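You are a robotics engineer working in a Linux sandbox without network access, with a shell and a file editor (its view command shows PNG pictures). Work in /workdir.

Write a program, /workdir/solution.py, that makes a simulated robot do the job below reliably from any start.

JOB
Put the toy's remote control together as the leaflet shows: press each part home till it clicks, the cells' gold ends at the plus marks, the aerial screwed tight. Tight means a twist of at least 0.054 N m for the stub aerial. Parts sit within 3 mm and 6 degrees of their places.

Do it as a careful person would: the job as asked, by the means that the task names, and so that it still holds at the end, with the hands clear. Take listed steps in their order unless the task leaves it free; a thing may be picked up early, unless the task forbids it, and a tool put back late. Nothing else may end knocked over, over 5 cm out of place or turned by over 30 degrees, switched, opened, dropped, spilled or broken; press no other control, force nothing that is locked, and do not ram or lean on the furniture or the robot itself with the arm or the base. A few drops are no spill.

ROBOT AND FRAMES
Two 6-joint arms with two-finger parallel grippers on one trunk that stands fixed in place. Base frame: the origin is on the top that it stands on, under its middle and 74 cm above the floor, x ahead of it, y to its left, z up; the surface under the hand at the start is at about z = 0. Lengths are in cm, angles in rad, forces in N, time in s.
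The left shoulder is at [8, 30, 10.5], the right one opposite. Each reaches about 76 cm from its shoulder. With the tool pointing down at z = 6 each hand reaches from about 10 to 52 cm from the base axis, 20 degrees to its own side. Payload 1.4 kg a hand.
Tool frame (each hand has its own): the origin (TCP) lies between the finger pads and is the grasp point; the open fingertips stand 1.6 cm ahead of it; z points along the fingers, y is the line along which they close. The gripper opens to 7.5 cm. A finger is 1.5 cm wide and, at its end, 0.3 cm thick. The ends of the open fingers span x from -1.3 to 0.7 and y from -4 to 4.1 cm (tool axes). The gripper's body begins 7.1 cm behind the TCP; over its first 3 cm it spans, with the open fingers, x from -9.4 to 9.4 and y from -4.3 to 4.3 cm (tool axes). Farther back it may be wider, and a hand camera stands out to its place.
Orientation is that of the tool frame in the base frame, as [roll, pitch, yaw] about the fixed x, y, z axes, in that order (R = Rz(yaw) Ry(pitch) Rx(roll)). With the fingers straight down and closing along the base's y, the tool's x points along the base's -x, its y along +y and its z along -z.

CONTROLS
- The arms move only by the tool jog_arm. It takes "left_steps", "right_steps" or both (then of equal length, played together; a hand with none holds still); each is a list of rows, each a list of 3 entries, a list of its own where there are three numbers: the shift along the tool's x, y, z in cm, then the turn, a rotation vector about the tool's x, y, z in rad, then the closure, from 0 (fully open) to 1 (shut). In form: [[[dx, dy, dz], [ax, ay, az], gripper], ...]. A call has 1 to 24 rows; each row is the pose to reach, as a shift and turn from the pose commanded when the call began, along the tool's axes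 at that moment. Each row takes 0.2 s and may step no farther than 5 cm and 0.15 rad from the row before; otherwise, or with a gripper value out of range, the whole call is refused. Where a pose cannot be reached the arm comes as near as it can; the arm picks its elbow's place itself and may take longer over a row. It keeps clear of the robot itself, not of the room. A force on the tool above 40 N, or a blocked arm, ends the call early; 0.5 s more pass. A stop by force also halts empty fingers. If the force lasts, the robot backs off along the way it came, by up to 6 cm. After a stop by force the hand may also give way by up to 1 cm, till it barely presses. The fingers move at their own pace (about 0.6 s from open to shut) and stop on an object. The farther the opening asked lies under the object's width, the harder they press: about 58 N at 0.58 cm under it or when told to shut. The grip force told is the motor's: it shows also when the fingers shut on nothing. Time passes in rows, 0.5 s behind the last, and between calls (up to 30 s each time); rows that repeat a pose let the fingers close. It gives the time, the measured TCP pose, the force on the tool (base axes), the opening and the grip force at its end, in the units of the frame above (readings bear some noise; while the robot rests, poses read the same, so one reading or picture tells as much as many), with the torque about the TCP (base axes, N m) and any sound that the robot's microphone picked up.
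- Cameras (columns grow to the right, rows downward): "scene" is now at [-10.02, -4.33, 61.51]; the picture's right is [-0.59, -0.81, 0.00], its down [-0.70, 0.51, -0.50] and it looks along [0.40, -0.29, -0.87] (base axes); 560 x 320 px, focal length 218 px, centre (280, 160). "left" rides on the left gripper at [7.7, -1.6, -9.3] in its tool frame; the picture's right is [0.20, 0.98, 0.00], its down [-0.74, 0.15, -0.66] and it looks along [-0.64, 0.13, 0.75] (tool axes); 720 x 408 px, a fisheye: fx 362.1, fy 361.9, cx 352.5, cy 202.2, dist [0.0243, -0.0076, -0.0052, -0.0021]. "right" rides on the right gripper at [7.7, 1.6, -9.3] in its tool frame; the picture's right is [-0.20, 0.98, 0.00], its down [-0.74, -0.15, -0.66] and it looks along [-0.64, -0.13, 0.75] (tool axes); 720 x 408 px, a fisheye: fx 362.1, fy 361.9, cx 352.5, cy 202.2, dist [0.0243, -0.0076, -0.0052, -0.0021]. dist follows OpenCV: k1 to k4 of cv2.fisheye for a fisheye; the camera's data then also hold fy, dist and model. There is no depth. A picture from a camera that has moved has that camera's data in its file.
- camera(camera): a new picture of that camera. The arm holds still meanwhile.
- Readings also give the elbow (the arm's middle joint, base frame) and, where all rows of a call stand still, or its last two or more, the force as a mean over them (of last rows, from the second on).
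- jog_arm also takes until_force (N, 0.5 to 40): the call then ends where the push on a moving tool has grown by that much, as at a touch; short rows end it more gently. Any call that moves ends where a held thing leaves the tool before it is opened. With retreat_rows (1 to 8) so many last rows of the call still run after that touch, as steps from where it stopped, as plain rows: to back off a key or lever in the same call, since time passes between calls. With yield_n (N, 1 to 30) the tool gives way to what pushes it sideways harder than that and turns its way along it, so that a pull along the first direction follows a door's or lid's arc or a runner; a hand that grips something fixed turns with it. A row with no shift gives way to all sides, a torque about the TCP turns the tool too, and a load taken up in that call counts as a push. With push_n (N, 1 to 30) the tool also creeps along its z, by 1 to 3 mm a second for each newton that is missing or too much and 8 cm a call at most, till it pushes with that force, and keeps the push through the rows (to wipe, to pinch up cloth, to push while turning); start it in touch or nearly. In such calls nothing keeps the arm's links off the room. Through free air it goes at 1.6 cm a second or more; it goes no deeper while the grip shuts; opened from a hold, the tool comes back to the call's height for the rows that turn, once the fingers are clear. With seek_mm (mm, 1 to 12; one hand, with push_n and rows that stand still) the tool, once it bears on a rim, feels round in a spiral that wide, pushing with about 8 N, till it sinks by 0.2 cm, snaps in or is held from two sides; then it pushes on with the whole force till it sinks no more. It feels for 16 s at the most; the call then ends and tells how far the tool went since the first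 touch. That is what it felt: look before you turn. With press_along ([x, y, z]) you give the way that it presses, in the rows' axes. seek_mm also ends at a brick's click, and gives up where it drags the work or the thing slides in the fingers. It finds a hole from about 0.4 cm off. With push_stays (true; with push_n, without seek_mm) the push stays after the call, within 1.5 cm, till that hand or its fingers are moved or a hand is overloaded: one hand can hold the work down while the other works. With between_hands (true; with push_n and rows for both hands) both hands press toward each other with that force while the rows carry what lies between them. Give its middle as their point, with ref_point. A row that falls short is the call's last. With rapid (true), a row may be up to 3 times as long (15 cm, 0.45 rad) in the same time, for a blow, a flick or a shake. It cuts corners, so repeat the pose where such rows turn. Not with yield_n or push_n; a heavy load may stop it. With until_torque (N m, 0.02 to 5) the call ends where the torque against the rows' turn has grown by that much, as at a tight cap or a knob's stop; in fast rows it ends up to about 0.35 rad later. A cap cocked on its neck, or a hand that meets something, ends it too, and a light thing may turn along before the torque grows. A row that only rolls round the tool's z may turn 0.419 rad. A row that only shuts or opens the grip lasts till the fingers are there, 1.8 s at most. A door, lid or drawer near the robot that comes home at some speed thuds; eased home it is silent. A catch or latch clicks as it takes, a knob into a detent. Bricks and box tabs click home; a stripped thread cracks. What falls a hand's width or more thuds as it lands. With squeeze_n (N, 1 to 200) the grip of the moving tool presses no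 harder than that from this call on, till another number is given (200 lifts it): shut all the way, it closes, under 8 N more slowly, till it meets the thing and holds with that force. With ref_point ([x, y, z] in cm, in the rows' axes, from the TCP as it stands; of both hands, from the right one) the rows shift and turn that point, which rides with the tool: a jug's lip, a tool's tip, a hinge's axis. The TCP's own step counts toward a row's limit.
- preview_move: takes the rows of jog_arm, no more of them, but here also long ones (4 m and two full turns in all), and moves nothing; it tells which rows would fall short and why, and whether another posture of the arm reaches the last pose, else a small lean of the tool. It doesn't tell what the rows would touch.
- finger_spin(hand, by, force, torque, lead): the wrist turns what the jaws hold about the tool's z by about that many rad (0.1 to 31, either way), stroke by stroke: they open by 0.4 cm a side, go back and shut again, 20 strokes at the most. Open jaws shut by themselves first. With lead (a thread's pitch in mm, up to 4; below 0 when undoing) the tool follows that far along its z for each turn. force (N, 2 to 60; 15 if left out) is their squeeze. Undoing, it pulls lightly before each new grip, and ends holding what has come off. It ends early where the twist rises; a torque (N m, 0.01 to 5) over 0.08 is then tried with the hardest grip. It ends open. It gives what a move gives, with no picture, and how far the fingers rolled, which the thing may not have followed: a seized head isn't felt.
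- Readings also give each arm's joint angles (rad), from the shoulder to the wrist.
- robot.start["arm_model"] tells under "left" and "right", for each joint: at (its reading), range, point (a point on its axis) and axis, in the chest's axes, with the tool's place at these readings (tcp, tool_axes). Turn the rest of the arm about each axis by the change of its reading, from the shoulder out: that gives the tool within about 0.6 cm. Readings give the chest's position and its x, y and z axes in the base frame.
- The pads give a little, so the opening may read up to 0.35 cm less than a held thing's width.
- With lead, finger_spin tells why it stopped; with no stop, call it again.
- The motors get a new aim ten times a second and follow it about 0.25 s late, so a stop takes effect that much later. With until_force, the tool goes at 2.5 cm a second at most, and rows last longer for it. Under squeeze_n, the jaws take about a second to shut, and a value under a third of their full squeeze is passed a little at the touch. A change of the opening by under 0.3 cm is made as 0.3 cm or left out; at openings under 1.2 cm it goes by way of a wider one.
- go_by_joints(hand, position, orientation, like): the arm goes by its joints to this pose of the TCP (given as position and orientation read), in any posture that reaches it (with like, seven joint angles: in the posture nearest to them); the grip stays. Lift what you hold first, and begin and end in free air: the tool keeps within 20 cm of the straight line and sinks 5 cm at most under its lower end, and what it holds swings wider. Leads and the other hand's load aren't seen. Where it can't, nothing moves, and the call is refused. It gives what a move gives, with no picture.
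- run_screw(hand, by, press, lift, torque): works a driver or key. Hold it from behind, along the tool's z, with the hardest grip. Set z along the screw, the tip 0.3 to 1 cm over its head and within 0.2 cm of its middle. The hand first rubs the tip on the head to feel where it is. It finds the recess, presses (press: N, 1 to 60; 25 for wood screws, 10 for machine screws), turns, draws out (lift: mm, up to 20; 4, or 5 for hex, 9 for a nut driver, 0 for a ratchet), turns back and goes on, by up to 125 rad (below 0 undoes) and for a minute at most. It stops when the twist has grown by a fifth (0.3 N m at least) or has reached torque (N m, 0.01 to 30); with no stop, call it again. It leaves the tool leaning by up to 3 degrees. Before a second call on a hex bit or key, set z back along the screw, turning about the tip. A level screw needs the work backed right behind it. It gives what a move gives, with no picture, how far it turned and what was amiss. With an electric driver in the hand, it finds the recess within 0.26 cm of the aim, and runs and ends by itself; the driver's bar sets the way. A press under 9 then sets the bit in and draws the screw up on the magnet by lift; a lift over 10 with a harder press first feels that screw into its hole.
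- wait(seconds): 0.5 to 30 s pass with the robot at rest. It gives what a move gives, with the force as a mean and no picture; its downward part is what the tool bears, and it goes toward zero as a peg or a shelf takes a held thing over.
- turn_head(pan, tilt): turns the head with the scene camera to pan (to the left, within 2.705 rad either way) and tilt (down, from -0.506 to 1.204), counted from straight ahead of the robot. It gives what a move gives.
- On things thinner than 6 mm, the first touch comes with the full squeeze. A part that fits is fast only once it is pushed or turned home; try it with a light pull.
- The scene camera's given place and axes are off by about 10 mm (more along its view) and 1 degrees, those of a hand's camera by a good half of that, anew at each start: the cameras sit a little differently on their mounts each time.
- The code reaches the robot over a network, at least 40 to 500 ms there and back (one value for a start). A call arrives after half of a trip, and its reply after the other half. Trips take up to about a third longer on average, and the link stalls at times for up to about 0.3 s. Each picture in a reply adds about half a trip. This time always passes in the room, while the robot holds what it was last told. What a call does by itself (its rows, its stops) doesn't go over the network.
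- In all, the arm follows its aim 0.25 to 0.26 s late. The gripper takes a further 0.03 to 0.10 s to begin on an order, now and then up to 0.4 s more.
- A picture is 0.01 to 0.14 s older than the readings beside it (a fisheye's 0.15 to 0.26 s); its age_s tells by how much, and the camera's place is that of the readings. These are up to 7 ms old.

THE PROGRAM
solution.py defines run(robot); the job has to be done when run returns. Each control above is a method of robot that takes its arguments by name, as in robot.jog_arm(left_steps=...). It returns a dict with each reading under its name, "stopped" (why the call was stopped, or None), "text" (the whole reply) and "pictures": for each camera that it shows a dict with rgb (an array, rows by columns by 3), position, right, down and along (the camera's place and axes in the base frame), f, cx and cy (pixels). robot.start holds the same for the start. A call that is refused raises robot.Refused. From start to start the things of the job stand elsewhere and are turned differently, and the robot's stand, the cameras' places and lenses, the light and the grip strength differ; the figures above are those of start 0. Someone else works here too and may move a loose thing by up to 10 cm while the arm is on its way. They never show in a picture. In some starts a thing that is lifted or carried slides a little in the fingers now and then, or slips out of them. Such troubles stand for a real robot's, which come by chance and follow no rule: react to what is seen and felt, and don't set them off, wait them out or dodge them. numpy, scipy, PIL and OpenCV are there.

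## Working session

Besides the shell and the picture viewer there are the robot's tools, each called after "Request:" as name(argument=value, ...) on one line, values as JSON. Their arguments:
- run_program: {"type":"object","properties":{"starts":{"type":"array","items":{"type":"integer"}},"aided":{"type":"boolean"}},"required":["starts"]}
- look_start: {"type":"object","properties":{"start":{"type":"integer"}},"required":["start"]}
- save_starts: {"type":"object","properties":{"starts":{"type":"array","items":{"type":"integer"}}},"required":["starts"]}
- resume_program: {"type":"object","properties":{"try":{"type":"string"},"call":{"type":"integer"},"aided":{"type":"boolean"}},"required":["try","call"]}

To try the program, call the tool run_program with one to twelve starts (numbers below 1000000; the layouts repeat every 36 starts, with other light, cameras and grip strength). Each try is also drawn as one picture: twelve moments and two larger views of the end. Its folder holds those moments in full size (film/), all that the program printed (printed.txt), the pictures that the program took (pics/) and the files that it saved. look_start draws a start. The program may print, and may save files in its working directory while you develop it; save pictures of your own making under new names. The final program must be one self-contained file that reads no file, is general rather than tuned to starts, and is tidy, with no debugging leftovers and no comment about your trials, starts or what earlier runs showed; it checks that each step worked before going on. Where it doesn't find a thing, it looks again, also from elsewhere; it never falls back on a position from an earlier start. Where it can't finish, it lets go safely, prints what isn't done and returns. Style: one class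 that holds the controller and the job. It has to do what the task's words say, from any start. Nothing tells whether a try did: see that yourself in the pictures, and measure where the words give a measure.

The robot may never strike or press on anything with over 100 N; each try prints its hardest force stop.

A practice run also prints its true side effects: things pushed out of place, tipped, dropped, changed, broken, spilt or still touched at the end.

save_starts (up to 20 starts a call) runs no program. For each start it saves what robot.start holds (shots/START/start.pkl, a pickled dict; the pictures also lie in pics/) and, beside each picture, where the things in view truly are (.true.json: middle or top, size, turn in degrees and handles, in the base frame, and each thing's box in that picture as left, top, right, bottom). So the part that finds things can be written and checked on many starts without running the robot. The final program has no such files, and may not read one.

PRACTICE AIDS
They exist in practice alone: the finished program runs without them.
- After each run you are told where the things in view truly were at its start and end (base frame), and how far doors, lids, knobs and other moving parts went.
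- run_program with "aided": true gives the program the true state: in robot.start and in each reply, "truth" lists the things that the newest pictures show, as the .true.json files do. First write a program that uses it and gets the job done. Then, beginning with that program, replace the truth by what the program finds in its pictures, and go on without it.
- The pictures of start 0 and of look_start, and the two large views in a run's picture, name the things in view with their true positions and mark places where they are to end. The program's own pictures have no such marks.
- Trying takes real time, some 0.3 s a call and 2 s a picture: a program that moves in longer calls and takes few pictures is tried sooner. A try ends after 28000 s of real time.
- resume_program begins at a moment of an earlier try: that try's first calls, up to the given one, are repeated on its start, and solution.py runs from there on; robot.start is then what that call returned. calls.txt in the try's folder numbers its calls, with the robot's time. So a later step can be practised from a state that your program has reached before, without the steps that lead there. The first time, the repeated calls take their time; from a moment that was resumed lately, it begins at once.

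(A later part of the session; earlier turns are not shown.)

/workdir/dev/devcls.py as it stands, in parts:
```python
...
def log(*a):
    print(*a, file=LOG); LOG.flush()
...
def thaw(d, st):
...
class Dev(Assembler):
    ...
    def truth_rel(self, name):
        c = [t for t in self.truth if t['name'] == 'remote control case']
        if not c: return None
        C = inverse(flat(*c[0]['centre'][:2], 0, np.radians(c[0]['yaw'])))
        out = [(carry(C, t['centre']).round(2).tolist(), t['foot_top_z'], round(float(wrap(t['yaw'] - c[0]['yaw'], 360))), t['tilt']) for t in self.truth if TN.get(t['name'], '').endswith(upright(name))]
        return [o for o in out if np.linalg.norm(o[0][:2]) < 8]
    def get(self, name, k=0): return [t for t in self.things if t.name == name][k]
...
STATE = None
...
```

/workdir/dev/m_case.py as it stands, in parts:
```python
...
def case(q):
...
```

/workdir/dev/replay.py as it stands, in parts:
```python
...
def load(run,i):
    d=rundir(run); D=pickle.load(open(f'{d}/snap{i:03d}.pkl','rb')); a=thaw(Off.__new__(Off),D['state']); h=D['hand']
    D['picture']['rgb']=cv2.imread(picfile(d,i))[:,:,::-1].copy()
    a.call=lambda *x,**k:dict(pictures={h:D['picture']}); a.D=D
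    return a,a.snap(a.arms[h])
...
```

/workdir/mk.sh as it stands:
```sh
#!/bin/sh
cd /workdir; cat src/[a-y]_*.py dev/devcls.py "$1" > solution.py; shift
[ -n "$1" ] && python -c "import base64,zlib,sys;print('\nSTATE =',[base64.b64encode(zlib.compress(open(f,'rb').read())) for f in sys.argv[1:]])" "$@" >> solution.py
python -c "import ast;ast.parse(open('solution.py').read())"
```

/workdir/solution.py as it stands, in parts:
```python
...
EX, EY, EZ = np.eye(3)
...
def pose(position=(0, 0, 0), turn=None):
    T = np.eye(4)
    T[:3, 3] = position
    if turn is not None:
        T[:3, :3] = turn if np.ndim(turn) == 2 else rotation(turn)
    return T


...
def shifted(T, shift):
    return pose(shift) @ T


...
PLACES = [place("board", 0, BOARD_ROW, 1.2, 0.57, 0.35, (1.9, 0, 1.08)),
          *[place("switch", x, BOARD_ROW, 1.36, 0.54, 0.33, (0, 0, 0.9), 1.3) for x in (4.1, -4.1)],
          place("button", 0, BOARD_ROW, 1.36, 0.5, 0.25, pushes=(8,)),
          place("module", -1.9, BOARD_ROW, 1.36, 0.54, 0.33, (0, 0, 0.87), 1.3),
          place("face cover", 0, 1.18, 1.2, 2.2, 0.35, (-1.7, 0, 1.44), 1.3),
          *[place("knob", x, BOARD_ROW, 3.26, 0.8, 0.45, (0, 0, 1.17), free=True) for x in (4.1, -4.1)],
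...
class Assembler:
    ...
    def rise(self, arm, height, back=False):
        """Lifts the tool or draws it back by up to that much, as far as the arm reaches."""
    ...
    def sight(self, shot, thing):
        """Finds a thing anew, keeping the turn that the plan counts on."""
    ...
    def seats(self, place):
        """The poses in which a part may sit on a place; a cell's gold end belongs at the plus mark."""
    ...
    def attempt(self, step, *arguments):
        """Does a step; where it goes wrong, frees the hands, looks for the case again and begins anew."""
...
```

```bash
cd /workdir && awk '/STEP .* battery cover/{f=1} f' runs/098_start313/log.txt | head -70 | cut -c1-220
```

```text
STEP 16 battery cover CHECKPOINT 922
 loc 925 r battery cover q0.82 s0.91 n231 [39.6, -9.28, -0.24, -1.47, 0.63, 4.84] e0.2 0.2s
   plan c925 ('battery cover', 'right', (0.6100195362218166), (0.0), None)
 loc 928 r battery cover q0.93 s0.90 n360 [39.22, -9.35, -0.02, -1.85, 1.43, 4.71] e0.2 0.2s
 loc 933 r battery cover q0.96 s0.92 n445 [39.01, -9.16, 0.07, -2.22, 0.71, 5.0] e0.4 0.2s
   touch c936 11.65 -11.27 -0.0 -177.34 0.47 -140.83 F 1.1 0.2 4.0 o 3.94
   floor c936 -0.10842440488511618
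   grip c940 2.3 55.1 [0.4, 0.2, -0.3]
   hold c940 [0.01, -0.01, 0.12] [0.1, -0.2, -0.1]
 loc 943 r case q0.84 s0.58 n598 [32.69, 6.72, 0.05, 0.0, 0.3, -33.85] e0.3 0.1s
 held 943 battery cover () q0.90 s0.55 n205 d [-0.11, -0.02, 0.01] [-0.8, -1.2, 0.6] open 2.3
 held 943 battery cover (True,) q0.74 s0.57 n211 d [0.88, 0.15, -0.44] [-3.3, -2.4, 0.3] open 2.3
   miss c943 [-0.25, -0.06, 0.79] [0.1, -1.1, -1.2]
 loc 947 r case q0.65 s0.57 n516 [32.87, 6.74, 0.26, 0.49, 0.28, -34.03] e0.1 0.3s
 held 947 battery cover () q0.94 s0.55 n199 d [-0.04, -0.01, -0.0] [0.2, 0.2, 0.0] open 2.3
   miss c947 [0.19, 0.06, -0.19] [0.0, 0.1, 0.3]
 loc 949 r case q0.74 s0.57 n582 [32.94, 6.65, 0.21, 0.34, 0.28, -34.15] e0.1 0.1s
 held 949 battery cover () q0.92 s0.53 n208 d [-0.01, 0.0, 0.01] [-0.3, -0.1, -0.0] open 2.3
   miss c949 [0.18, -0.09, 0.51] [-0.2, 0.0, 0.3]
 loc 951 r case q0.73 s0.55 n542 [32.94, 6.64, 0.2, 0.24, 0.34, -34.16] e0.1 0.1s
 held 951 battery cover () q0.95 s0.55 n210 d [0.01, 0.0, -0.01] [-0.1, 0.1, 0.0] open 2.3
   miss c951 [-0.0, -0.04, 0.09] [0.0, 0.1, -0.0]
   touch c953 0.09 -1.89 1.69 0.03 0.14 179.88 F -0.3 1.1 3.8 o 2.3
 loc 954 r case q0.71 s0.58 n515 [32.95, 6.65, 0.17, 0.28, 0.34, -34.23] e0.1 0.3s
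 held 954 battery cover () q0.89 s0.56 n208 d [-0.02, -0.0, -0.0] [0.1, -0.3, -0.0] open 2.3
   miss c954 [-0.07, -0.03, 0.53] [-0.1, -0.1, -0.0]
   TAP c954 0.07 -1.89 1.73 -0.05 -0.14 179.99 F -0.3 1.1 3.8 o 2.3
      truth [([0.2, -1.91, 2.6], [1.7, 3.4], 0, 4)]
   drop c956 0.12
   grip c958 0.0 42.4 [-0.2, -0.1, 1.8]
 loc 961 r case q0.77 s0.61 n475 [32.94, 6.98, 0.17, 0.5, 0.29, -33.4] e0.2 0.3s
 loc 964 r case q0.73 s0.62 n387 [32.87, 6.9, 0.28, 0.3, -0.29, -33.52] e0.2 0.3s
 loc 967 r case q0.61 s0.68 n418 [32.89, 6.94, 0.16, 0.3, -0.18, -33.48] e0.2 0.5s
   tips c967 [-0.06, 0.17, -0.71] [-0.5, 0.1, 0.0]
 loc 969 r case q0.60 s0.66 n399 [32.95, 6.9, 0.14, 0.26, -0.18, -33.63] e0.2 0.4s
   tips c969 [-0.07, -0.04, -0.89] [0.0, 0.0, 0.0]
   touch c971 -0.26 -1.73 1.91 -179.28 -0.1 0.01 F 0.3 1.5 3.9 o 0.0
   press c972 -0.36 -1.8 1.75 -179.26 0.19 0.12 F -0.3 1.2 10.5 o 0.0
   press c973 -0.24 -1.75 1.88 -179.0 -0.12 0.12 F -0.1 0.2 3.5 o 0.0
   TROUBLE c975 the battery cover does not sit home
      at fasten:2428 < fit_part:2473
 loc 979 l case q0.74 s0.67 n444 [32.85, 6.84, -0.01, 0.28, 0.47, -33.17] e0.4 0.3s
 loc 983 r case q0.69 s0.56 n228 [32.77, 7.15, 0.14, -0.6, 0.54, -32.6] e0.5 0.4s
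 loc 986 r case q0.62 s0.60 n270 [32.82, 7.14, 0.1, -0.71, 0.47, -33.07] e0.4 0.3s
   shoved c993 right [([0.09, -6.38, 0.6], [0.0, 1.2], 0, 180)]
 loc 997 l case q0.75 s0.62 n645 [32.95, 6.91, 0.04, -0.92, 0.83, -32.36] e0.2 0.3s
 loc 999 l case q0.74 s0.59 n676 [32.91, 6.91, -0.08, -0.75, 1.02, -32.55] e0.3 0.3s
   shoved c1008 left [([-0.19, -6.32, 0.6], [0.0, 1.2], 0, 180)]
 loc 1012 l case q0.84 s0.55 n345 [33.12, 6.77, 0.07, 0.11, 0.02, -32.07] e0.3 0.2s
 loc 1014 l case q0.71 s0.59 n404 [33.07, 6.79, 0.12, -0.02, 0.34, -32.56] e0.3 0.4s
   shoved c1020 left [([-0.19, -6.32, 0.6], [0.0, 1.2], 0, 180)]
 loc 1024 r case q0.72 s0.58 n421 [33.28, 6.68, 0.21, 0.12, -0.31, -32.93] e0.2 0.4s
 loc 1027 r case q0.63 s0.64 n429 [33.31, 6.79, 0.12, 0.27, -0.12, -32.95] e0.1 0.4s
   tips c1027 [0.01, 0.13, -1.02] [-0.1, 0.1, -0.3]
 loc 1029 r case q0.62 s0.64 n413 [33.26, 6.82, 0.07, 0.19, -0.21, -33.03] e0.1 0.4s
   tips c1029 [-0.01, -0.11, -1.06] [0.1, 0.0, -0.1]
   touch c1030 -0.12 -1.82 1.96 -179.78 -0.01 -0.01 F 0.6 1.4 3.6 o 0.0
   press c1031 -0.29 -1.88 1.8 -179.93 0.29 0.1 F 1.1 0.3 8.9 o 0.0
   press c1032 -0.17 -1.83 1.94 -179.79 -0.07 -0.07 F -0.1 0.6 4.4 o 0.0
   TROUBLE c1034 the battery cover does not sit home
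      at fasten:2428 < fit_part:2473
 loc 1039 l case q0.73 s0.64 n493 [33.04, 6.88, 0.02, -0.14, 0.82, -32.64] e0.4 0.2s
 loc 1043 r case q0.67 s0.54 n239 [33.04, 7.12, 0.14, -0.46, 0.44, -32.07] e0.5 0.3s
 loc 1046 r case q0.64 s0.60 n275 [33.1, 7.03, 0.1, -0.55, 0.52, -32.27] e0.4 0.4s
   shoved c1055 right [([-0.33, -6.46, 0.6], [0.0, 1.2], -1, 180)]
 loc 1059 l case q0.74 s0.61 n647 [33.21, 6.85, 0.03, -0.85, 0.6, -31.85] e0.3 0.3s
 loc 1061 l case q0.76 s0.60 n660 [33.22, 6.79, 0.06, -0.81, 0.65, -31.94] e0.3 0.3s
   shoved c1069 left [([-0.69, -6.44, 0.6], [0.0, 1.2], -1, 180)]
 loc 1073 l case q0.78 s0.57 n320 [33.55, 6.66, 0.07, -0.09, 0.29, -31.39] e0.2 0.2s
 loc 1078 l case q0.73 s0.60 n415 [33.66, 6.79, 0.16, -0.24, 0.44, -31.58] e0.2 0.2s
```

```bash
cd /workdir && awk '/STEP .* module/{f=1} f' runs/098_start312/log.txt | head -60 | cut -c1-220
```

```text
STEP 9 module CHECKPOINT 303
 loc 306 r module q0.93 s0.77 n98 [18.22, -66.61, 0.16, -0.02, 0.88, 73.81] e0.7 0.2s
   plan c306 ('module', 'right', (0.6000000000000001), (0.0), None)
 loc 309 r module q0.95 s0.80 n112 [18.43, -66.53, 0.37, 0.02, 0.99, 74.39] e0.5 0.2s
 loc 314 r module q0.93 s0.87 n103 [18.41, -66.53, 0.27, 0.34, 1.24, 73.8] e0.5 0.2s
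   touch c317 31.19 -65.59 0.15 -179.9 12.82 103.88 F 0.3 1.2 2.5 o 4.25
   floor c317 -0.07305837074078148
   grip c323 2.53 60.1 [0.5, 0.4, 0.2]
   hold c323 [0.15, 0.13, 0.13] [0.2, 0.1, 0.1]
 loc 327 r case q0.95 s0.70 n1757 [24.16, 6.08, 0.18, -0.19, 0.71, -29.76] e0.3 0.1s
 held 327 module () q0.16 s0.17 n10 d [0.07, 0.14, 0.0] [0.1, -0.0, -0.0] open 2.53
 held 327 module (True,) q0.31 s0.09 n41 d [0.05, 0.26, 0.92] [1.5, 9.8, 0.1] open 2.53
   miss c327 [0.63, -0.23, 0.16] [-0.2, -0.8, -0.7]
 loc 329 r case q0.88 s0.70 n1670 [24.14, 6.14, 0.21, -0.14, 0.89, -29.82] e0.3 0.1s
 held 329 module () q0.11 s0.14 n7 d [0.14, 0.0, 0.0] [0.1, 0.0, -0.2] open 2.53
 held 329 module (True,) q0.32 s0.11 n44 d [0.59, 0.07, 0.13] [0.7, 11.1, 0.1] open 2.53
   miss c329 [0.1, 0.05, 0.06] [0.4, -0.2, 0.5]
 loc 331 r case q0.83 s0.67 n1726 [24.22, 6.11, 0.18, -0.12, 0.93, -29.96] e0.3 0.2s
 held 331 module () q0.02 s0.16 n2 d [0.05, -0.06, -0.0] [-0.2, -0.0, 0.4] open 2.53
 held 331 module (True,) q0.34 s0.11 n49 d [0.26, 0.11, 0.39] [0.1, 10.9, 0.3] open 2.53
   miss c331 [-0.11, 0.12, 0.07] [-0.2, 0.2, -0.1]
 loc 333 r case q0.82 s0.64 n1814 [24.16, 6.15, 0.16, -0.02, 0.87, -29.82] e0.3 0.2s
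 held 333 module () q0.09 s0.17 n6 d [0.06, -0.09, -0.0] [0.1, 0.1, -0.4] open 2.53
 held 333 module (True,) q0.42 s0.15 n53 d [0.05, -0.1, 0.59] [0.4, 10.4, -0.4] open 2.53
   miss c333 [-0.01, -0.08, -0.38] [-0.6, 0.0, 0.2]
   touch c336 -1.8 1.22 1.61 0.18 -0.14 0.07 F 0.4 1.0 4.6 o 2.53
 loc 337 r case q0.82 s0.64 n1904 [24.2, 6.13, 0.15, 0.02, 0.85, -29.87] e0.3 0.2s
 held 337 module () q0.00 s0.22 n14 d [0.15, -0.05, 0.0] [0.1, -0.2, -0.5] open 2.53
   miss c337 [0.2, 0.11, 0.23] [0.4, 0.1, 0.6]
   TAP c337 -1.7 1.26 1.59 0.38 0.1 0.61 F 0.4 1.0 4.6 o 2.53
      truth [([-2.31, 1.21, 2.3], [1.9, 2.8], 1, 1)]
   press c338 -1.73 1.22 1.46 0.71 0.1 0.65 F -0.7 0.7 10.9 o 2.53
   press c339 -1.7 1.29 1.59 0.77 0.03 0.53 F 0.7 0.5 3.5 o 2.53
   press c340 -1.73 1.21 1.42 0.38 0.15 0.55 F 0.4 0.6 14.9 o 2.53
   press c341 -1.7 1.2 1.33 0.32 0.21 0.5 F 0.2 1.3 18.8 o 2.53
   press c342 -1.76 1.04 1.21 0.04 0.21 0.56 F -1.0 0.3 22.6 o 2.53
   press c343 -1.77 0.9 0.87 -0.68 0.1 0.66 F -0.2 0.7 27.6 o 2.53
   press c344 -1.76 0.84 0.59 -0.96 -0.01 0.61 F -0.4 -0.3 30.0 o 2.53
   press c345 -1.67 1.26 1.57 0.49 -0.14 0.48 F 0.0 -0.6 2.6 o 2.53
 loc 346 r case q0.82 s0.63 n1868 [24.23, 6.11, 0.15, -0.1, 0.84, -29.9] e0.3 0.2s
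 held 346 module () q0.06 s0.20 n17 d [-0.0, 0.01, 0.0] [-0.2, 0.1, 0.5] open 2.53
   miss c346 [0.2, 0.1, 0.21] [0.3, -0.2, 0.0]
   TAP c346 -1.7 1.25 1.57 0.33 -0.18 0.02 F 0.0 -0.6 2.6 o 2.53
      truth [([-2.31, 1.21, 2.3], [1.9, 2.8], 0, 1)]
   touch c348 -1.75 0.87 2.19 -0.66 -0.2 -0.11 F 0.3 0.7 4.9 o 2.53
 loc 349 r case q0.83 s0.63 n1805 [24.15, 6.17, 0.13, -0.15, 0.86, -29.84] e0.4 0.2s
 held 349 module () q0.11 s0.13 n28 d [0.01, 0.11, 0.0] [0.1, -0.0, -0.1] open 2.53
   miss c349 [0.26, -0.41, 0.85] [-0.5, -0.2, -0.1]
   TAP c349 -1.64 0.74 2.21 -0.5 -0.21 -0.13 F 0.3 0.7 4.9 o 2.53
      truth [([-2.47, 0.88, 2.7], [2.3, 3.2], 0, 1)]
   touch c351 -2.04 1.15 1.99 0.11 0.13 -0.1 F 1.2 1.5 4.6 o 2.53
 loc 352 r case q0.79 s0.62 n1739 [24.15, 6.18, 0.15, -0.06, 0.85, -29.79] e0.4 0.2s
 held 352 module () q0.09 s0.15 n26 d [0.0, 0.07, -0.0] [0.1, 0.1, -0.1] open 2.53
   miss c352 [-0.13, -0.07, 0.61] [0.1, 0.0, -0.1]
   TAP c352 -2.03 1.08 1.97 0.13 0.04 -0.11 F 1.2 1.5 4.6 o 2.53
      truth [([-2.67, 1.23, 2.7], [2.3, 3.2], 0, 0)]
   touch c354 -1.92 1.11 1.91 -0.26 -0.02 -0.14 F 1.0 0.4 5.6 o 2.53
 loc 355 r case q0.80 s0.62 n1790 [24.29, 6.12, 0.14, -0.08, 0.84, -29.95] e0.3 0.2s
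 held 355 module () q0.05 s0.16 n25 d [-0.01, 0.04, 0.0] [-0.0, -0.1, 0.1] open 2.53
   miss c355 [-0.18, -0.11, 0.56] [-0.3, 0.1, -0.1]
```

```bash
cd /workdir && grep -n "PLACES" -B12 -A22 src/b_parts.py | sed -n 1,70p; cat > /tmp/dr.py <<'E'
import glob,re
rows=[]
for f in sorted(glob.glob('runs/0[6-9]*_start*/log.txt')):
    L=open(f).read().split('\n')
    for i,l in enumerate(L):
        if l.startswith('   drop '):
            miss=[x for x in L[max(0,i-6):i] if x.startswith('   miss')]
            tr=[x for x in L[max(0,i-6):i] if 'truth' in x]
            nxt=' | '.join(x.strip()[:60] for x in L[i+1:i+3] if 'grip' in x or 'TROUBLE' in x)
            if miss and tr: rows.append((float(l.split()[-1]),f[5:-8],miss[-1].split(None,2)[2],tr[-1].strip()[6:],nxt))
print(len(rows))
for r in sorted(rows)[:45]: print(*r)
print('...')
for r in sorted(rows)[45::12]: print(*r)
E
python /tmp/dr.py | cut -c1-220
```

```text
223-
224-def place(name, x, y, z, rim, entered, spot=None, gap=0.0, pushes=PUSHES, free=False, tilt=0.0):
225-    """A part's place in the case.
226-
227-    Beside its pins it comes to rest rim above it; below entered it is on them. It takes the pushes while it is held.
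228-    Once it is let go, fingertips that are gap apart press it at spot; a part with no such spot does not click. Unless
229-    it is free, the fingers close across the case, leaning by tilt.
230-    """
231-    return Rec(name=name, pose=flat(x, y, z), rim=rim, entered=entered, pushes=pushes, free=free, tilt=tilt, gap=gap,
232-               spot=None if spot is None else np.add((x, y, z), spot))
233-
234-
235:PLACES = [place("board", 0, BOARD_ROW, 1.2, 0.57, 0.35, (1.9, 0, 1.08)),
236-          *[place("switch", x, BOARD_ROW, 1.36, 0.54, 0.33, (0, 0, 0.9), 1.3) for x in (4.1, -4.1)],
237-          place("button", 0, BOARD_ROW, 1.36, 0.5, 0.25, pushes=(8,)),
238-          place("module", -1.9, BOARD_ROW, 1.36, 0.54, 0.33, (0, 0, 0.87), 1.3),
239-          place("face cover", 0, 1.18, 1.2, 2.2, 0.35, (-1.7, 0, 1.44), 1.3),
240-          *[place("knob", x, BOARD_ROW, 3.26, 0.8, 0.45, (0, 0, 1.17), free=True) for x in (4.1, -4.1)],
241-          place("aerial", STUD, BOARD_ROW, 3.0, 0.4, 0.2, pushes=(8,), free=True),
242-          *[place("cell", x, CELL_ROW, 1.36, 1.0, 0.78, (0, 0, 0.6), 0.7, (), tilt=CELL_TILT)
243-            for x in (2.81, -2.81)],
244-          place("battery cover", 0, -1.92, 1.2, 0.7, None, (0, 0, 1.19), pushes=())]Traceback (most recent call last):
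  File "/tmp/dr.py", line 10, in <module>
    if miss and tr: rows.append((float(l.split()[-1]),f[5:-8],miss[-1].split(None,2)[2],tr[-1].strip()[6:],nxt))
                                 ~~~~~^^^^^^^^^^^^^^^
ValueError: could not convert string to float: ']))'
```

```bash
cd /workdir && sed -i "s/if l.startswith('   drop '):/if l.startswith('   drop ') and re.fullmatch(r'-?[0-9.]+', l.split()[-1]):/" /tmp/dr.py && python /tmp/dr.py | cut -c1-220
```

```text
113
-0.19 078_start197 [0.05, -0.04, 0.83] [-0.6, -1.2, -0.3] [([0.29, -1.89, 2.4], [1.7, 3.2], 0, 5)] grip c929 0.0 36.3 [0.7, -0.5, 0.0]
-0.18 078_start197 [-0.04, 0.12, 0.77] [-0.9, -0.0, 0.3] [([0.02, -1.94, 2.8], [2.0, 3.6], 0, 179)] grip c1164 2.32 51.6 [-0.1, -0.3, 1.5] | TROUBLE c1164 the battery cover does not go onto its pins
-0.14 098_start313 [0.03, -0.11, 0.84] [-0.7, -0.3, 0.3] [([0.0, -2.0, 2.8], [1.9, 3.6], -180, 178)] grip c1273 2.24 54.9 [1.1, 0.3, 2.6] | TROUBLE c1273 the battery cover has not dropped onto its pin
-0.12 098_start313 [-0.01, -0.02, 0.81] [0.0, -0.8, -0.1] [([-0.13, -1.9, 2.7], [2.0, 3.3], -180, 180)] grip c1319 2.24 55.2 [0.1, -0.3, 2.7] | TROUBLE c1319 the battery cover has not dropped onto its pin
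-0.1 078_start197 [-0.01, 0.11, 0.64] [-0.3, 0.2, 0.0] [([0.07, -1.86, 2.8], [1.9, 3.6], 0, 178)] grip c1139 2.25 52.2 [-0.3, 0.3, 1.9]
-0.08 078_start197 [-0.01, 0.0, 0.86] [0.6, 0.4, -0.1] [([-0.07, -1.9, 2.7], [2.0, 3.3], 0, 180)] grip c1340 2.24 51.6 [-0.6, 0.3, -0.5]
-0.07 089_start274 [-0.1, 0.06, 0.25] [-0.2, 0.5, 0.2] [([-0.19, -1.93, 2.4], [1.8, 3.1], 0, 0)] grip c1336 2.26 54.8 [0.7, 0.0, 3.4] | TROUBLE c1336 the battery cover has not dropped onto its pin
-0.05 078_start197 [-0.01, 0.0, 0.83] [0.2, -0.0, 0.1] [([-0.07, -1.9, 2.7], [2.0, 3.3], 0, 179)] grip c1333 2.24 52.0 [-0.4, -0.6, 0.3]
-0.05 078_start197 [0.02, 0.05, 0.65] [-0.5, 1.0, 0.3] [([-0.3, -1.9, 2.7], [2.0, 3.3], 0, 180)] grip c1282 2.24 51.9 [-1.0, -0.5, 0.6]
-0.03 078_start197 [-0.0, 0.03, 0.84] [0.3, 0.2, 0.2] [([-0.07, -1.9, 2.7], [2.0, 3.3], 0, 179)] grip c1353 2.24 52.5 [0.5, 0.4, -0.3]
0.02 098_start313 [0.03, -0.04, 0.67] [0.5, -0.3, 0.3] [([-0.37, -1.91, 2.7], [2.0, 3.4], -180, 179)] grip c1376 2.24 55.1 [-0.5, -0.8, 3.5] | TROUBLE c1376 the battery cover has not dropped onto its pin
0.04 078_start197 [0.02, 0.09, 0.8] [0.2, 0.4, 0.1] [([-0.07, -1.9, 2.7], [2.0, 3.3], 0, 180)] grip c1363 2.25 52.3 [0.2, -0.7, 0.4]
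0.05 097_start304 [-0.09, -0.01, 0.6] [-1.5, 0.2, -0.1] [([0.24, -1.91, 2.5], [1.8, 3.3], -180, 1)] grip c933 2.27 54.1 [-0.5, -0.7, 0.1] | TROUBLE c933 the battery cover has not dropped onto its pins
0.05 098_start313 [-0.04, -0.0, 0.9] [0.5, 0.5, -0.3] [([-0.0, -1.89, 2.7], [2.0, 3.4], 0, 180)] grip c1140 2.24 54.9 [0.2, -0.6, 0.4] | TROUBLE c1140 the battery cover has not dropped onto its pin
0.06 098_start317 [0.02, 0.04, 0.68] [0.2, -0.2, -0.4] [([-0.11, -1.86, 2.6], [2.0, 3.3], 0, 0)] grip c915 2.26 57.5 [-0.7, -0.2, 2.3] | TROUBLE c915 the battery cover has not dropped onto its pins
0.07 098_start313 [-0.08, -0.01, 0.88] [-0.9, 0.2, 0.0] [([-0.07, -1.9, 2.7], [2.1, 3.3], -180, 179)] grip c1431 2.27 55.3 [0.7, -0.1, 3.7] | TROUBLE c1431 the battery cover has not dropped onto its pin
0.09 097_start303 [0.07, -0.02, 0.38] [0.5, 0.3, -0.0] [([-0.05, -1.84, 2.2], [1.5, 3.0], 0, 2)] grip c1091 0.0 37.1 [0.6, 0.2, 1.4]
0.12 098_start313 [-0.07, -0.03, 0.53] [-0.1, -0.1, -0.0] [([0.2, -1.91, 2.6], [1.7, 3.4], 0, 4)] grip c958 0.0 42.4 [-0.2, -0.1, 1.8]
0.14 080_start211 [0.07, 0.01, 0.41] [0.5, -0.6, -0.0] [([-0.04, -1.86, 2.3], [1.6, 3.0], 0, 1)] grip c945 0.0 39.7 [-0.5, -0.5, 0.4]
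0.15 089_start275 [0.02, -0.01, 0.49] [-0.4, 0.0, 0.0] [([0.1, -1.92, 2.7], [1.8, 3.6], -180, 2)] grip c986 0.0 45.4 [0.0, -0.4, 0.2]
0.19 078_start199 [0.07, 0.01, 0.27] [0.3, -0.3, -0.3] [([-0.03, -1.92, 2.2], [1.5, 2.8], -180, 0)] grip c903 0.0 41.6 [0.0, 1.4, 2.7]
0.19 080_start214 [-0.04, -0.01, 0.55] [0.1, 0.2, -0.2] [([0.12, -1.94, 2.3], [1.7, 3.0], -180, 1)] grip c968 0.0 42.7 [-0.1, -0.2, -0.4]
0.2 078_start197 [0.01, 0.05, 0.65] [0.1, -0.0, 0.0] [([-0.12, -1.97, 2.6], [1.9, 3.3], 0, 1)] grip c907 2.25 52.1 [-0.7, -0.3, 0.6]
0.21 078_start194 [0.01, -0.01, 0.5] [2.0, -0.6, 0.3] [([0.1, -1.91, 2.4], [1.8, 3.1], -180, 1)] grip c903 0.0 33.4 [-0.2, -1.0, -0.4]
0.21 082_start235 [-0.05, -0.03, 0.49] [0.2, -0.1, -0.1] [([-0.06, -1.92, 2.4], [1.7, 3.1], -180, 3)] grip c913 0.0 44.3 [0.1, -0.5, -0.7]
0.21 092_start285 [0.01, -0.02, 0.5] [0.1, 0.0, 0.1] [([0.1, -1.91, 2.4], [1.7, 3.1], 0, 1)] grip c1250 0.0 34.3 [0.6, 0.6, 2.5]
0.21 097_start311 [-0.05, 0.0, 0.59] [-0.5, 0.2, 0.1] [([0.03, -1.9, 2.4], [1.8, 3.1], 0, 1)] grip c947 0.0 45.1 [-0.4, 1.4, 0.2]
0.21 098_start321 [-0.0, -0.03, 0.37] [0.2, -0.1, 0.1] [([0.08, -1.9, 2.2], [1.5, 2.9], -180, 2)] grip c989 0.0 35.9 [0.1, 0.6, 1.7]
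0.22 078_start198 [-0.05, 0.01, 0.36] [-0.0, -0.0, 0.1] [([-0.05, -1.84, 2.2], [1.5, 2.9], 0, 3)] grip c962 0.0 35.4 [0.5, 0.8, 0.6]
0.22 092_start284 [-0.02, -0.02, 0.48] [-0.0, -0.3, 0.1] [([0.04, -1.92, 2.4], [1.7, 3.1], 0, 2)] grip c913 0.0 39.1 [0.2, -1.0, 2.6]
0.22 098_start317 [-0.06, -0.01, 0.57] [0.1, 0.0, 0.1] [([0.05, -1.84, 2.4], [1.8, 3.1], -179, 0)] grip c975 0.0 38.0 [0.0, -0.6, 2.2]
0.24 080_start206 [0.01, 0.02, 0.47] [0.1, 0.3, -0.1] [([0.02, -1.86, 2.3], [1.7, 3.0], -180, 2)] grip c1052 0.0 34.6 [0.3, 0.4, 3.2]
0.25 082_start230 [0.1, -0.05, 0.4] [0.4, -0.1, 0.2] [([0.05, -1.82, 2.4], [1.6, 3.2], 179, 2)] grip c942 0.0 38.3 [-0.8, 0.4, 1.9]
0.25 084_start248 [-0.03, -0.01, 0.46] [-0.2, -0.0, -0.0] [([0.0, -1.92, 2.3], [1.6, 3.1], -180, 1)] grip c1082 0.0 34.7 [1.4, 0.4, 3.7]
0.26 080_start207 [0.03, 0.02, 0.84] [0.5, -0.4, 0.1] [([-0.09, -1.92, 2.6], [1.9, 3.3], 0, 2)] grip c998 0.0 38.1 [0.0, -1.0, 3.2]
0.27 082_start229 [0.03, 0.04, 0.66] [0.3, 0.2, 0.4] [([-0.03, -1.94, 2.5], [1.7, 3.2], 0, 1)] grip c978 0.0 40.6 [0.7, 0.0, 2.0]
0.27 098_start322 [-0.06, 0.02, 0.54] [-0.0, 0.0, 0.1] [([0.14, -1.91, 2.4], [1.7, 3.1], -180, 2)] grip c961 0.0 42.2 [-0.9, 0.0, 0.3]
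0.28 097_start308 [-0.08, 0.02, 0.41] [-0.3, 0.0, 0.1] [([0.03, -1.98, 2.3], [1.6, 3.1], -180, 2)] grip c1009 0.0 40.0 [0.0, 0.5, 3.6]
0.3 081_start216 [-0.01, -0.01, 0.49] [-1.9, -0.1, -0.2] [([0.08, -1.94, 2.4], [1.7, 3.2], -180, 1)] grip c831 0.0 44.5 [-0.2, -0.6, 2.8]
0.3 097_start302 [-0.03, -0.01, 0.58] [0.4, -0.1, -0.2] [([-0.01, -1.88, 2.4], [1.7, 3.1], -180, 4)] grip c952 0.0 38.8 [0.0, 1.8, 1.6]
0.31 078_start200 [0.0, 0.0, 0.5] [-0.5, -0.1, 0.1] [([-0.04, -1.88, 2.3], [1.7, 3.0], -180, 0)] 
0.31 089_start270 [0.04, -0.02, 0.65] [-0.1, 0.1, 0.2] [([0.11, -1.92, 2.6], [1.8, 3.4], -1, 1)] 
0.31 089_start272 [0.0, 0.0, 0.48] [0.3, 0.2, -0.0] [([0.12, -1.94, 2.4], [1.7, 3.1], -180, 1)] 
0.32 080_start212 [0.02, -0.02, 0.41] [0.7, -0.4, 0.2] [([0.03, -1.91, 2.3], [1.7, 3.0], 0, 3)] 
0.32 084_start246 [-0.05, 0.05, 0.58] [-0.0, 0.3, 0.0] [([-0.03, -1.88, 2.4], [1.7, 3.1], 0, 0)] 
...
0.33 082_start231 [-0.04, -0.01, 0.54] [1.1, -0.1, -0.0] [([0.08, -1.94, 2.5], [1.8, 3.3], -1, 2)] 
0.39 097_start300 [-0.04, 0.03, 0.53] [0.6, 0.0, -0.0] [([0.08, -1.93, 2.4], [1.7, 3.2], -180, 1)] 
0.43 092_start283 [-0.08, 0.0, 0.59] [-0.1, 0.2, -0.0] [([0.06, -1.86, 2.4], [1.8, 3.0], 0, 0)] 
0.48 082_start233 [0.02, 0.02, 0.68] [0.6, -0.0, -0.1] [([-0.09, -1.86, 2.6], [1.9, 3.3], -1, 1)] 
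0.54 078_start201 [-0.02, 0.04, 0.69] [-0.9, 0.0, 0.0] [([0.01, -1.8, 2.5], [1.8, 3.1], -1, 0)] 
0.69 081_start226 [-0.01, -0.09, 0.95] [-0.3, 0.3, -0.1] [([0.13, -1.88, 2.6], [2.0, 3.3], 0, 0)] 
```

```bash
cd /workdir && cat dev/strip.py; grep -n "drop c\|TAP c" runs/078_start197/log.txt | tail -22 | head -8; ls dev; ls runs/098_start313/pics | awk -F_ '$1>=951 && $1<=961' | grep png
```

```text
import sys,glob,os,cv2,numpy as np
tiles=[]
for spec in sys.argv[1:]:
    run,s,*ks=spec.split(':'); d=f'/workdir/runs/{int(run):03d}_start{s}'
    P=sorted((int(os.path.basename(f).split('_')[0]),f) for f in glob.glob(d+'/pics/*.png') if 'scene' not in f)
    for k in ks:
        n,f=P[int(k)]; t=cv2.resize(cv2.imread(f)[:330,110:600],(390,263),interpolation=cv2.INTER_AREA)
        cv2.putText(t,f'{s}:{k}',(3,14),0,0.5,(255,255,255),1); tiles.append(t)
while len(tiles)%4: tiles.append(np.zeros_like(tiles[0]))
cv2.imwrite('/workdir/pics/m.png',np.vstack([np.hstack(tiles[i:i+4]) for i in range(0,len(tiles),4)]))
973:   TAP c1275 0.3 -1.69 2.5 -0.1 1.16 -178.33 F 0.1 -2.5 5.6 o 2.24
979:   TAP c1278 -0.02 -1.97 1.85 -0.5 1.02 -179.67 F 0.2 -2.2 4.8 o 2.24
981:   drop c1280 -0.05
987:   TAP c1285 0.31 -1.61 2.41 -0.66 1.62 179.93 F 0.0 -2.3 4.5 o 2.24
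993:   TAP c1288 -0.2 -2.07 1.69 -0.32 -0.67 179.17 F -0.5 -0.8 4.7 o 2.24
1026:   TAP c1329 0.01 -1.92 2.03 0.17 -0.01 -179.92 F 0.5 0.3 2.9 o 2.24
1028:   drop c1331 -0.05
1034:   TAP c1336 0.01 -1.92 2.06 0.59 0.39 179.93 F -0.1 -1.3 4.7 o 2.24
an1.py
base.py
bc.py
case.pkl
case_cams.npy
cat.py
col0.pkl
col0.py
d1a.pkl
d1b.pkl
data1.py
devcls.py
ed.py
edges.py
exs.py
f_prev.py
fing.pkl
fing0.py
fing1.py
fingV.pkl
fit0.py
fit_battery-cell.pkl
fit_battery-cover.pkl
fit_circuit-board.pkl
fit_face-cover.pkl
fit_horn-button.pkl
fit_lever-knob.pkl
fit_lever-switch.pkl
fit_parts-rest.pkl
fit_radio-module.pkl
fit_remote-control-case.pkl
fit_stub-aerial.pkl
fkdata.pkl
fkerr.py
hidden.py
kin.py
lay.py
leaf.py
lg.sh
lib.py
lint.py
m_all.py
m_case.py
m_case2.py
m_ref.py
mkl.sh
mock.py
module.py
mont.py
none.py
old
ov.sh
p2c.py
par_battery-cell.pkl
par_battery-cover.pkl
par_circuit-board.pkl
par_face-cover.pkl
par_horn-button.pkl
par_lever-knob.pkl
par_lever-switch.pkl
par_parts-rest.pkl
par_radio-module.pkl
par_stub-aerial.pkl
pick.py
plot.py
probe.py
r_aer.py
r_cell.py
raw.py
refit.py
replay.py
show.py
smoke.sh
st.py
stc.py
stop12.py
stop6.py
strip.py
sweep.py
sweep_21.pkl
sweep_3.pkl
t1.py
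t2.py
t3.py
t4.py
t5.py
t6.py
t_again.py
t_bias.py
t_bias2.py
t_bias3.py
t_bias4.py
t_bias5.py
t_cal.py
t_cov.py
t_fing.py
t_h2.py
t_ik.py
t_loc.py
t_miss.py
t_reach.py
top.py
x.py
x_lay.py
x_prev.py
x_prev2.py
x_prev3.py
x_rub.py
x_seek.py
x_survey.py
xl.sh
952_right.png
954_right.png
956_right.png
959_right.png
```

```bash
cd /workdir && ls runs/078_start197/pics | awk -F_ '$1>=895 && $1<=935' | grep png | tr '\n' ' '; sed -n '/STEP 16/,$p' runs/078_start197/log.txt | grep -v "^ loc\|^ held" | head -40 | cut -c1-200; python - <<'E'
import cv2,numpy as np,glob
def t(d,n):
    f=glob.glob(f'{d}/pics/{n:03d}_*.png')[0]; im=cv2.imread(f)[:400,60:660].copy(); cv2.putText(im,f'{d[-3:]}:{n}',(3,14),0,0.5,(255,255,255),1); return im
d='runs/098_start313'
cv2.imwrite('pics/m.png',np.vstack([np.hstack([t(d,952),t(d,954)]),np.hstack([t(d,956),t(d,959)])]))
E
```

```text
895_left.png 898_left.png 900_left.png 903_left.png 908_left.png 912_right.png 916_right.png 918_right.png 927_right.png 932_right.png 934_right.png STEP 16 battery cover CHECKPOINT 865
   plan c868 ('battery cover', 'right', (0.6000000000000001), (0.0), None)
   !! c870 None ['every row is in reach']
   touch c878 -7.68 21.86 0.46 179.68 12.4 -167.57 F 0.9 -0.2 3.9 o 3.93
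   floor c878 0.06697784370386306
   grip c882 2.25 51.8 [0.0, 0.7, 1.3]
   hold c882 [0.1, 0.01, -0.0] [0.1, -0.2, -0.0]
   miss c885 [-0.52, 0.18, 0.47] [2.1, 0.9, 0.5]
   miss c887 [0.2, 0.01, 0.17] [-0.5, -0.4, -0.2]
   miss c889 [0.08, 0.07, 0.01] [-0.1, -0.3, -0.2]
   miss c891 [0.04, -0.03, 0.28] [-0.4, 0.3, -0.1]
   touch c893 0.1 -1.95 1.97 0.24 0.42 -179.62 F 1.2 0.3 3.6 o 2.25
   miss c894 [-0.02, 0.08, 0.68] [0.2, 0.9, 0.3]
   TAP c894 0.02 -2.0 1.88 0.24 0.95 -179.69 F 1.2 0.3 3.6 o 2.25
      truth [([-0.12, -1.97, 2.7], [2.0, 3.3], 0, 0)]
   touch c896 -0.03 -1.88 2.14 0.69 -0.08 -179.86 F 0.4 0.3 4.8 o 2.25
   miss c897 [-0.02, 0.03, 0.93] [1.4, -0.5, 0.1]
   TAP c897 0.02 -1.95 2.13 1.36 -0.51 -179.88 F 0.4 0.3 4.8 o 2.25
      truth [([-0.07, -1.89, 2.9], [2.2, 3.7], 0, 1)]
   touch c899 0.07 -1.95 1.83 0.44 0.09 180.0 F 1.0 1.4 4.1 o 2.25
   miss c900 [-0.11, 0.05, 0.64] [0.1, 0.1, 0.0]
   TAP c900 0.11 -1.97 1.84 0.1 0.12 -179.97 F 1.0 1.4 4.1 o 2.25
      truth [([-0.07, -1.89, 2.6], [2.0, 3.3], 0, 1)]
   touch c902 0.03 -1.87 1.84 0.04 0.12 -179.96 F 1.5 1.0 3.5 o 2.25
   miss c903 [0.01, 0.05, 0.65] [0.1, -0.0, 0.0]
   TAP c903 -0.01 -1.97 1.85 0.15 -0.01 -179.97 F 1.5 1.0 3.5 o 2.25
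      truth [([-0.12, -1.97, 2.6], [1.9, 3.3], 0, 1)]
   drop c905 0.2
   grip c907 2.25 52.1 [-0.7, -0.3, 0.6]
   touch c909 0.03 -1.72 2.55 0.19 0.39 -179.98 F 0.4 -0.8 6.3 o 2.25
   miss c910 [0.16, -0.11, 1.33] [-0.8, -0.2, -0.1]
   TAP c910 -0.16 -1.81 2.53 -0.79 -0.18 179.94 F 0.4 -0.8 6.3 o 2.25
      truth [([-0.01, -1.8, 3.1], [2.3, 3.9], 0, 10)]
   touch c912 -0.13 -1.74 2.52 -0.39 -0.34 179.91 F -0.2 -1.9 5.3 o 2.25
   miss c913 [0.2, -0.21, 1.32] [-0.7, -0.5, -0.1]
   TAP c913 -0.2 -1.71 2.52 -0.7 -0.49 179.94 F -0.2 -1.9 5.3 o 2.25
      truth [([-0.09, -1.75, 3.1], [2.3, 3.9], 0, 9)]
   touch c915 -0.24 -1.78 2.56 -0.36 -0.53 179.99 F -0.2 -0.5 4.2 o 2.25
   miss c916 [0.21, -0.19, 1.34] [-0.7, -0.7, 0.0]
   TAP c916 -0.21 -1.73 2.54 -0.72 -0.69 -179.98 F -0.2 -0.5 4.2 o 2.25
```

View /workdir/pics/m.png

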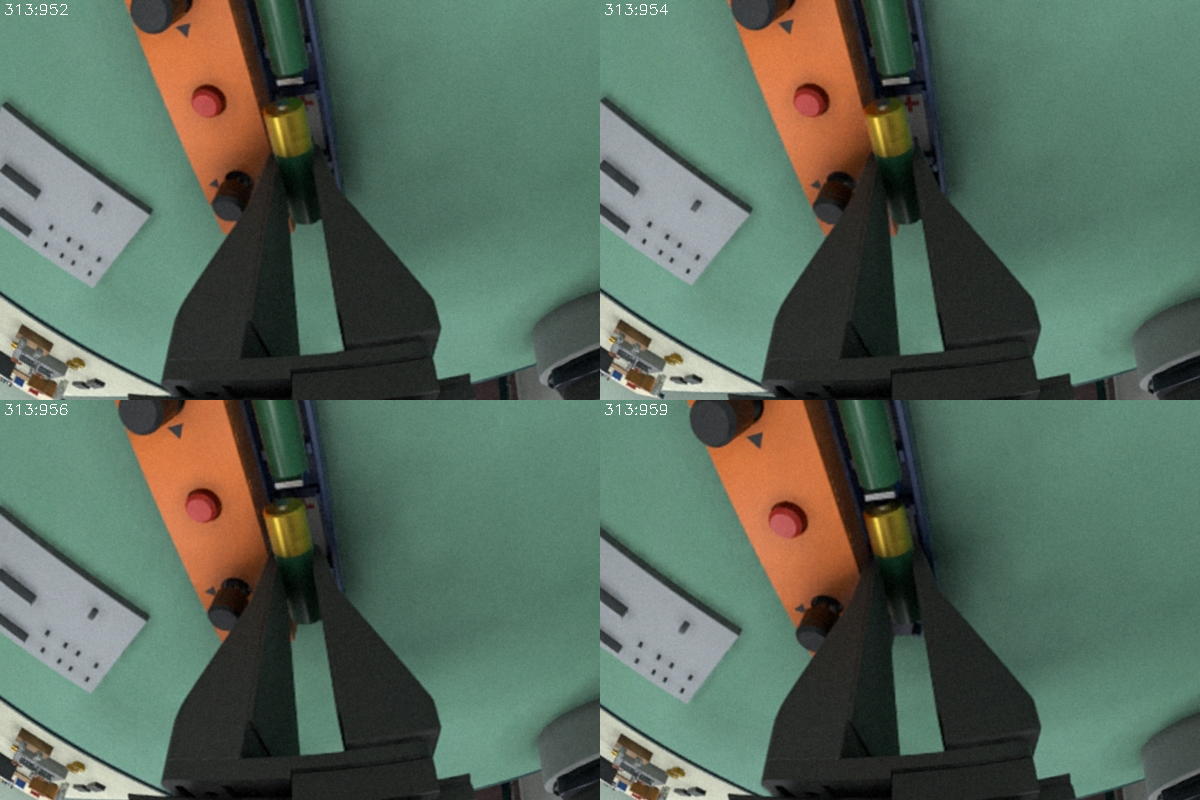

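```bash
cd /workdir && cat > dev/bycall.py <<'E'
import sys,glob,os,cv2,numpy as np,json,pickle
tiles=[]
for spec in sys.argv[1:]:
    run,s,*ks=spec.split(':'); d=f'/workdir/runs/{int(run):03d}_start{s}'
    J=[(f,json.load(open(f))) for f in glob.glob(d+'/pics/*.json') if 'true' not in f and 'scene' not in f]
    for k in ks:
        p=pickle.load(open(f'{d}/snap{int(k):03d}.pkl','rb')) if False else None
        import importlib.util
        class U(pickle.Unpickler):
            def find_class(self,m,n):
                try: return super().find_class(m,n)
                except Exception:
                    import types; return types.SimpleNamespace
        p=U(open(f'{d}/snap{int(k):03d}.pkl','rb')).load()['picture']
        f=min(J,key=lambda e:np.abs(np.subtract(e[1]['position'],p['position'])).sum()+abs(e[1].get('age_s',0)-p.get('age_s',0)))[0][:-5]+'.png'
        im=cv2.imread(f)[:400,60:660].copy(); cv2.putText(im,f'{s}:{k} {os.path.basename(f)}',(3,14),0,0.5,(255,255,255),1); tiles.append(im)
while len(tiles)%2: tiles.append(np.zeros_like(tiles[0]))
cv2.imwrite('/workdir/pics/m.png',np.vstack([np.hstack(tiles[i:i+2]) for i in range(0,len(tiles),2)]))
E
sed -n '/STEP 16/,$p' runs/078_start197/log.txt | grep -v "^ loc\|^ held" | sed -n 41,62p | cut -c1-200;  python dev/bycall.py 98:313:954:956 78:197:925:927
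```

```text
      truth [([-0.09, -1.75, 3.1], [2.3, 3.9], 0, 9)]
   touch c918 0.28 -2.39 1.84 0.01 0.38 179.94 F 0.5 -0.1 4.8 o 2.25
   miss c919 [-0.15, 0.48, 0.66] [-0.0, -1.1, -0.3]
   TAP c919 0.15 -2.4 1.86 -0.0 -1.1 179.7 F 0.5 -0.1 4.8 o 2.25
      truth [([0.4, -2.44, 2.4], [1.6, 3.1], 0, 8)]
   touch c921 0.18 -2.02 2.03 0.58 0.27 -179.91 F -0.3 1.0 4.6 o 2.23
   miss c922 [-0.16, 0.13, 0.8] [1.3, -0.9, -0.2]
   TAP c922 0.16 -2.05 2.0 1.28 -0.93 179.82 F -0.3 1.0 4.6 o 2.23
      truth [([0.4, -2.08, 2.4], [1.7, 3.1], 0, 4)]
   touch c924 -0.02 -1.81 2.07 -0.17 -0.02 -180.0 F 0.9 -0.1 4.5 o 2.23
   miss c925 [0.05, -0.04, 0.83] [-0.6, -1.2, -0.3]
   TAP c925 -0.05 -1.88 2.03 -0.56 -1.25 179.75 F 0.9 -0.1 4.5 o 2.23
      truth [([0.29, -1.89, 2.4], [1.7, 3.2], 0, 5)]
   drop c927 -0.19
   grip c929 0.0 36.3 [0.7, -0.5, 0.0]
   tips c940 [-0.01, 0.01, -1.11] [-0.0, 0.5, 0.5]
   touch c941 -0.15 -1.97 2.05 179.81 -0.57 -0.47 F 0.5 1.6 2.7 o 0.0
   press c942 -0.19 -1.89 1.9 179.86 -0.34 -0.3 F -0.6 0.2 9.3 o 0.0
   press c943 -0.3 -1.9 1.85 -179.97 -0.21 -0.41 F -0.9 0.0 13.8 o 0.0
   press c944 -0.28 -1.8 1.76 -179.74 -0.15 -0.18 F -0.1 0.0 18.8 o 0.0
   press c945 -0.37 -1.63 1.55 -179.35 0.1 -0.17 F -2.1 -1.2 22.0 o 0.0
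   press c946 -0.42 -1.44 1.18 -178.66 0.41 -0.05 F -0.2 0.7 25.9 o 0.0
```

View /workdir/pics/m.png

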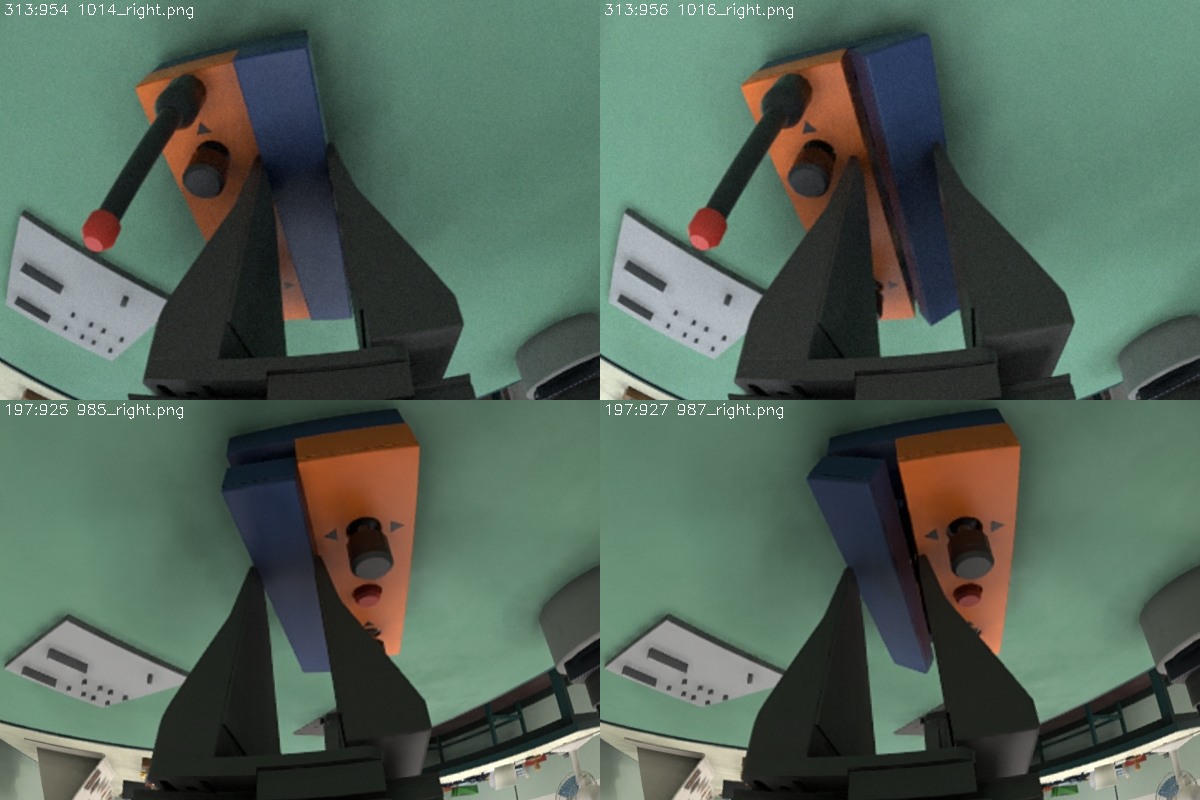

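```bash
cd /workdir && sed -n '950,960p' runs/098_start313/calls.txt | cut -c1-160; echo; sed -n '923,930p' runs/078_start197/calls.txt | cut -c1-160; cat dev/r_cell.py | head -30; grep -n "battery cover" src/b_parts.py
```

```text
950 1443.4 s jog_arm
951 1443.5 s camera
952 1446.8 s jog_arm
953 1448.6 s jog_arm
954 1448.8 s camera
955 1450.2 s jog_arm
956 1450.3 s camera
957 1451.5 s jog_arm
958 1452.5 s jog_arm
959 1454.0 s jog_arm
960 1455.0 s jog_arm

923 1753.9 s jog_arm
924 1755.9 s jog_arm
925 1756.2 s camera
926 1758.3 s jog_arm
927 1758.6 s camera
928 1760.1 s jog_arm
929 1761.3 s jog_arm
930 1762.9 s jog_arm
exec(open('/workdir/dev/refit.py').read())
def build(p):
    globals().update(p)
    return moved(pose(turn=PI / 2 * EY), [rod(0, 0, r0, -2.5, s0, GREEN), rod(0, 0, r1, s0, e0, GOLD)])
par=dict(r0=.7,r1=.7,s0=.88,e0=2.4)
V=[]; S=build(par)
for i in range(127,133):
    a,shot=load('032_start61',i); f=open(f'runs/032_start61/fit{i}.pkl','rb'); T=pickle.load(f)[2]
    if i==127: print([t for t in a.D['truth'] if 'cell' in t['name']])
    W=shot.camera@T; T[:3,3]*=(0.7-shot.camera[2,3])/(W[2,3]-shot.camera[2,3])
    r=fit([(shot,S,[])],T,belief(T,[1,1,.3,.01,.03,.1]),(6,4,2.5))
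    V.append(Rec(shot=shot,T=r.pose,prior=belief(T,[1,1,.25,.01,.03,.1]),others=[]))
par=refit(build,par,V,sig=0.2)
for v in V: print(fmt(v.shot.camera@v.T))
show_views(build(par),V,3)
113:    "battery cover": kind([block(0, 0, 15, 2.35, 0, 1.19, NAVY)], [NAVY], PI),
117:LARGE = ["case", "rest", "face cover", "battery cover"]
181:    "battery cover": grasps(2.35, [(-3, 0)], 0.8, (0,)) + grasps(2.35, [(3, 0)], 0.8, (PI,)),
244:          place("battery cover", 0, -1.92, 1.2, 0.7, None, (0, 0, 1.19), pushes=())]
```

```bash
cd /workdir && cat > dev/x_roll.py <<'E'


class Exp(Dev):
    def snap(self, arm):
        shot = super().snap(arm); log('      TRUTH', self.calls, self.truth_rel('battery cover')); return shot
def run(robot):
    import base64, zlib
    states = [pickle.loads(zlib.decompress(base64.b64decode(s)))['state'] for s in STATE]
    key = lambda s: abs(s['reading']['t'] - robot.start.get('t', 0))
    d = thaw(Exp.__new__(Exp), min(states, key=key)); d.robot = robot
    arm, part, place = d.busy, d.get('battery cover'), PLACES[-1]
    try:
        d.snap(arm)
        seat = max(d.seats(place), key=lambda seat: np.sum((d.case.pose @ seat)[:3, :3] * part.pose[:3, :3]))
        part.seated = shifted(seat, 0.4 * EZ)
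        d.rise(arm, 4.5)
        d.sight(d.snap(arm), d.case)
        d.limit = d.calls + 160
        d.attempt(d.fit_part, place)
    except Enough: log('ENOUGH')
    except Exception: log(traceback.format_exc()); print('CRASH')
    log('END', d.calls)
E
./mk.sh dev/x_roll.py runs/098_start313/snap956.pkl runs/078_start197/snap927.pkl; wc solution.py
```

```text
  2733  17926 261519 solution.py
```

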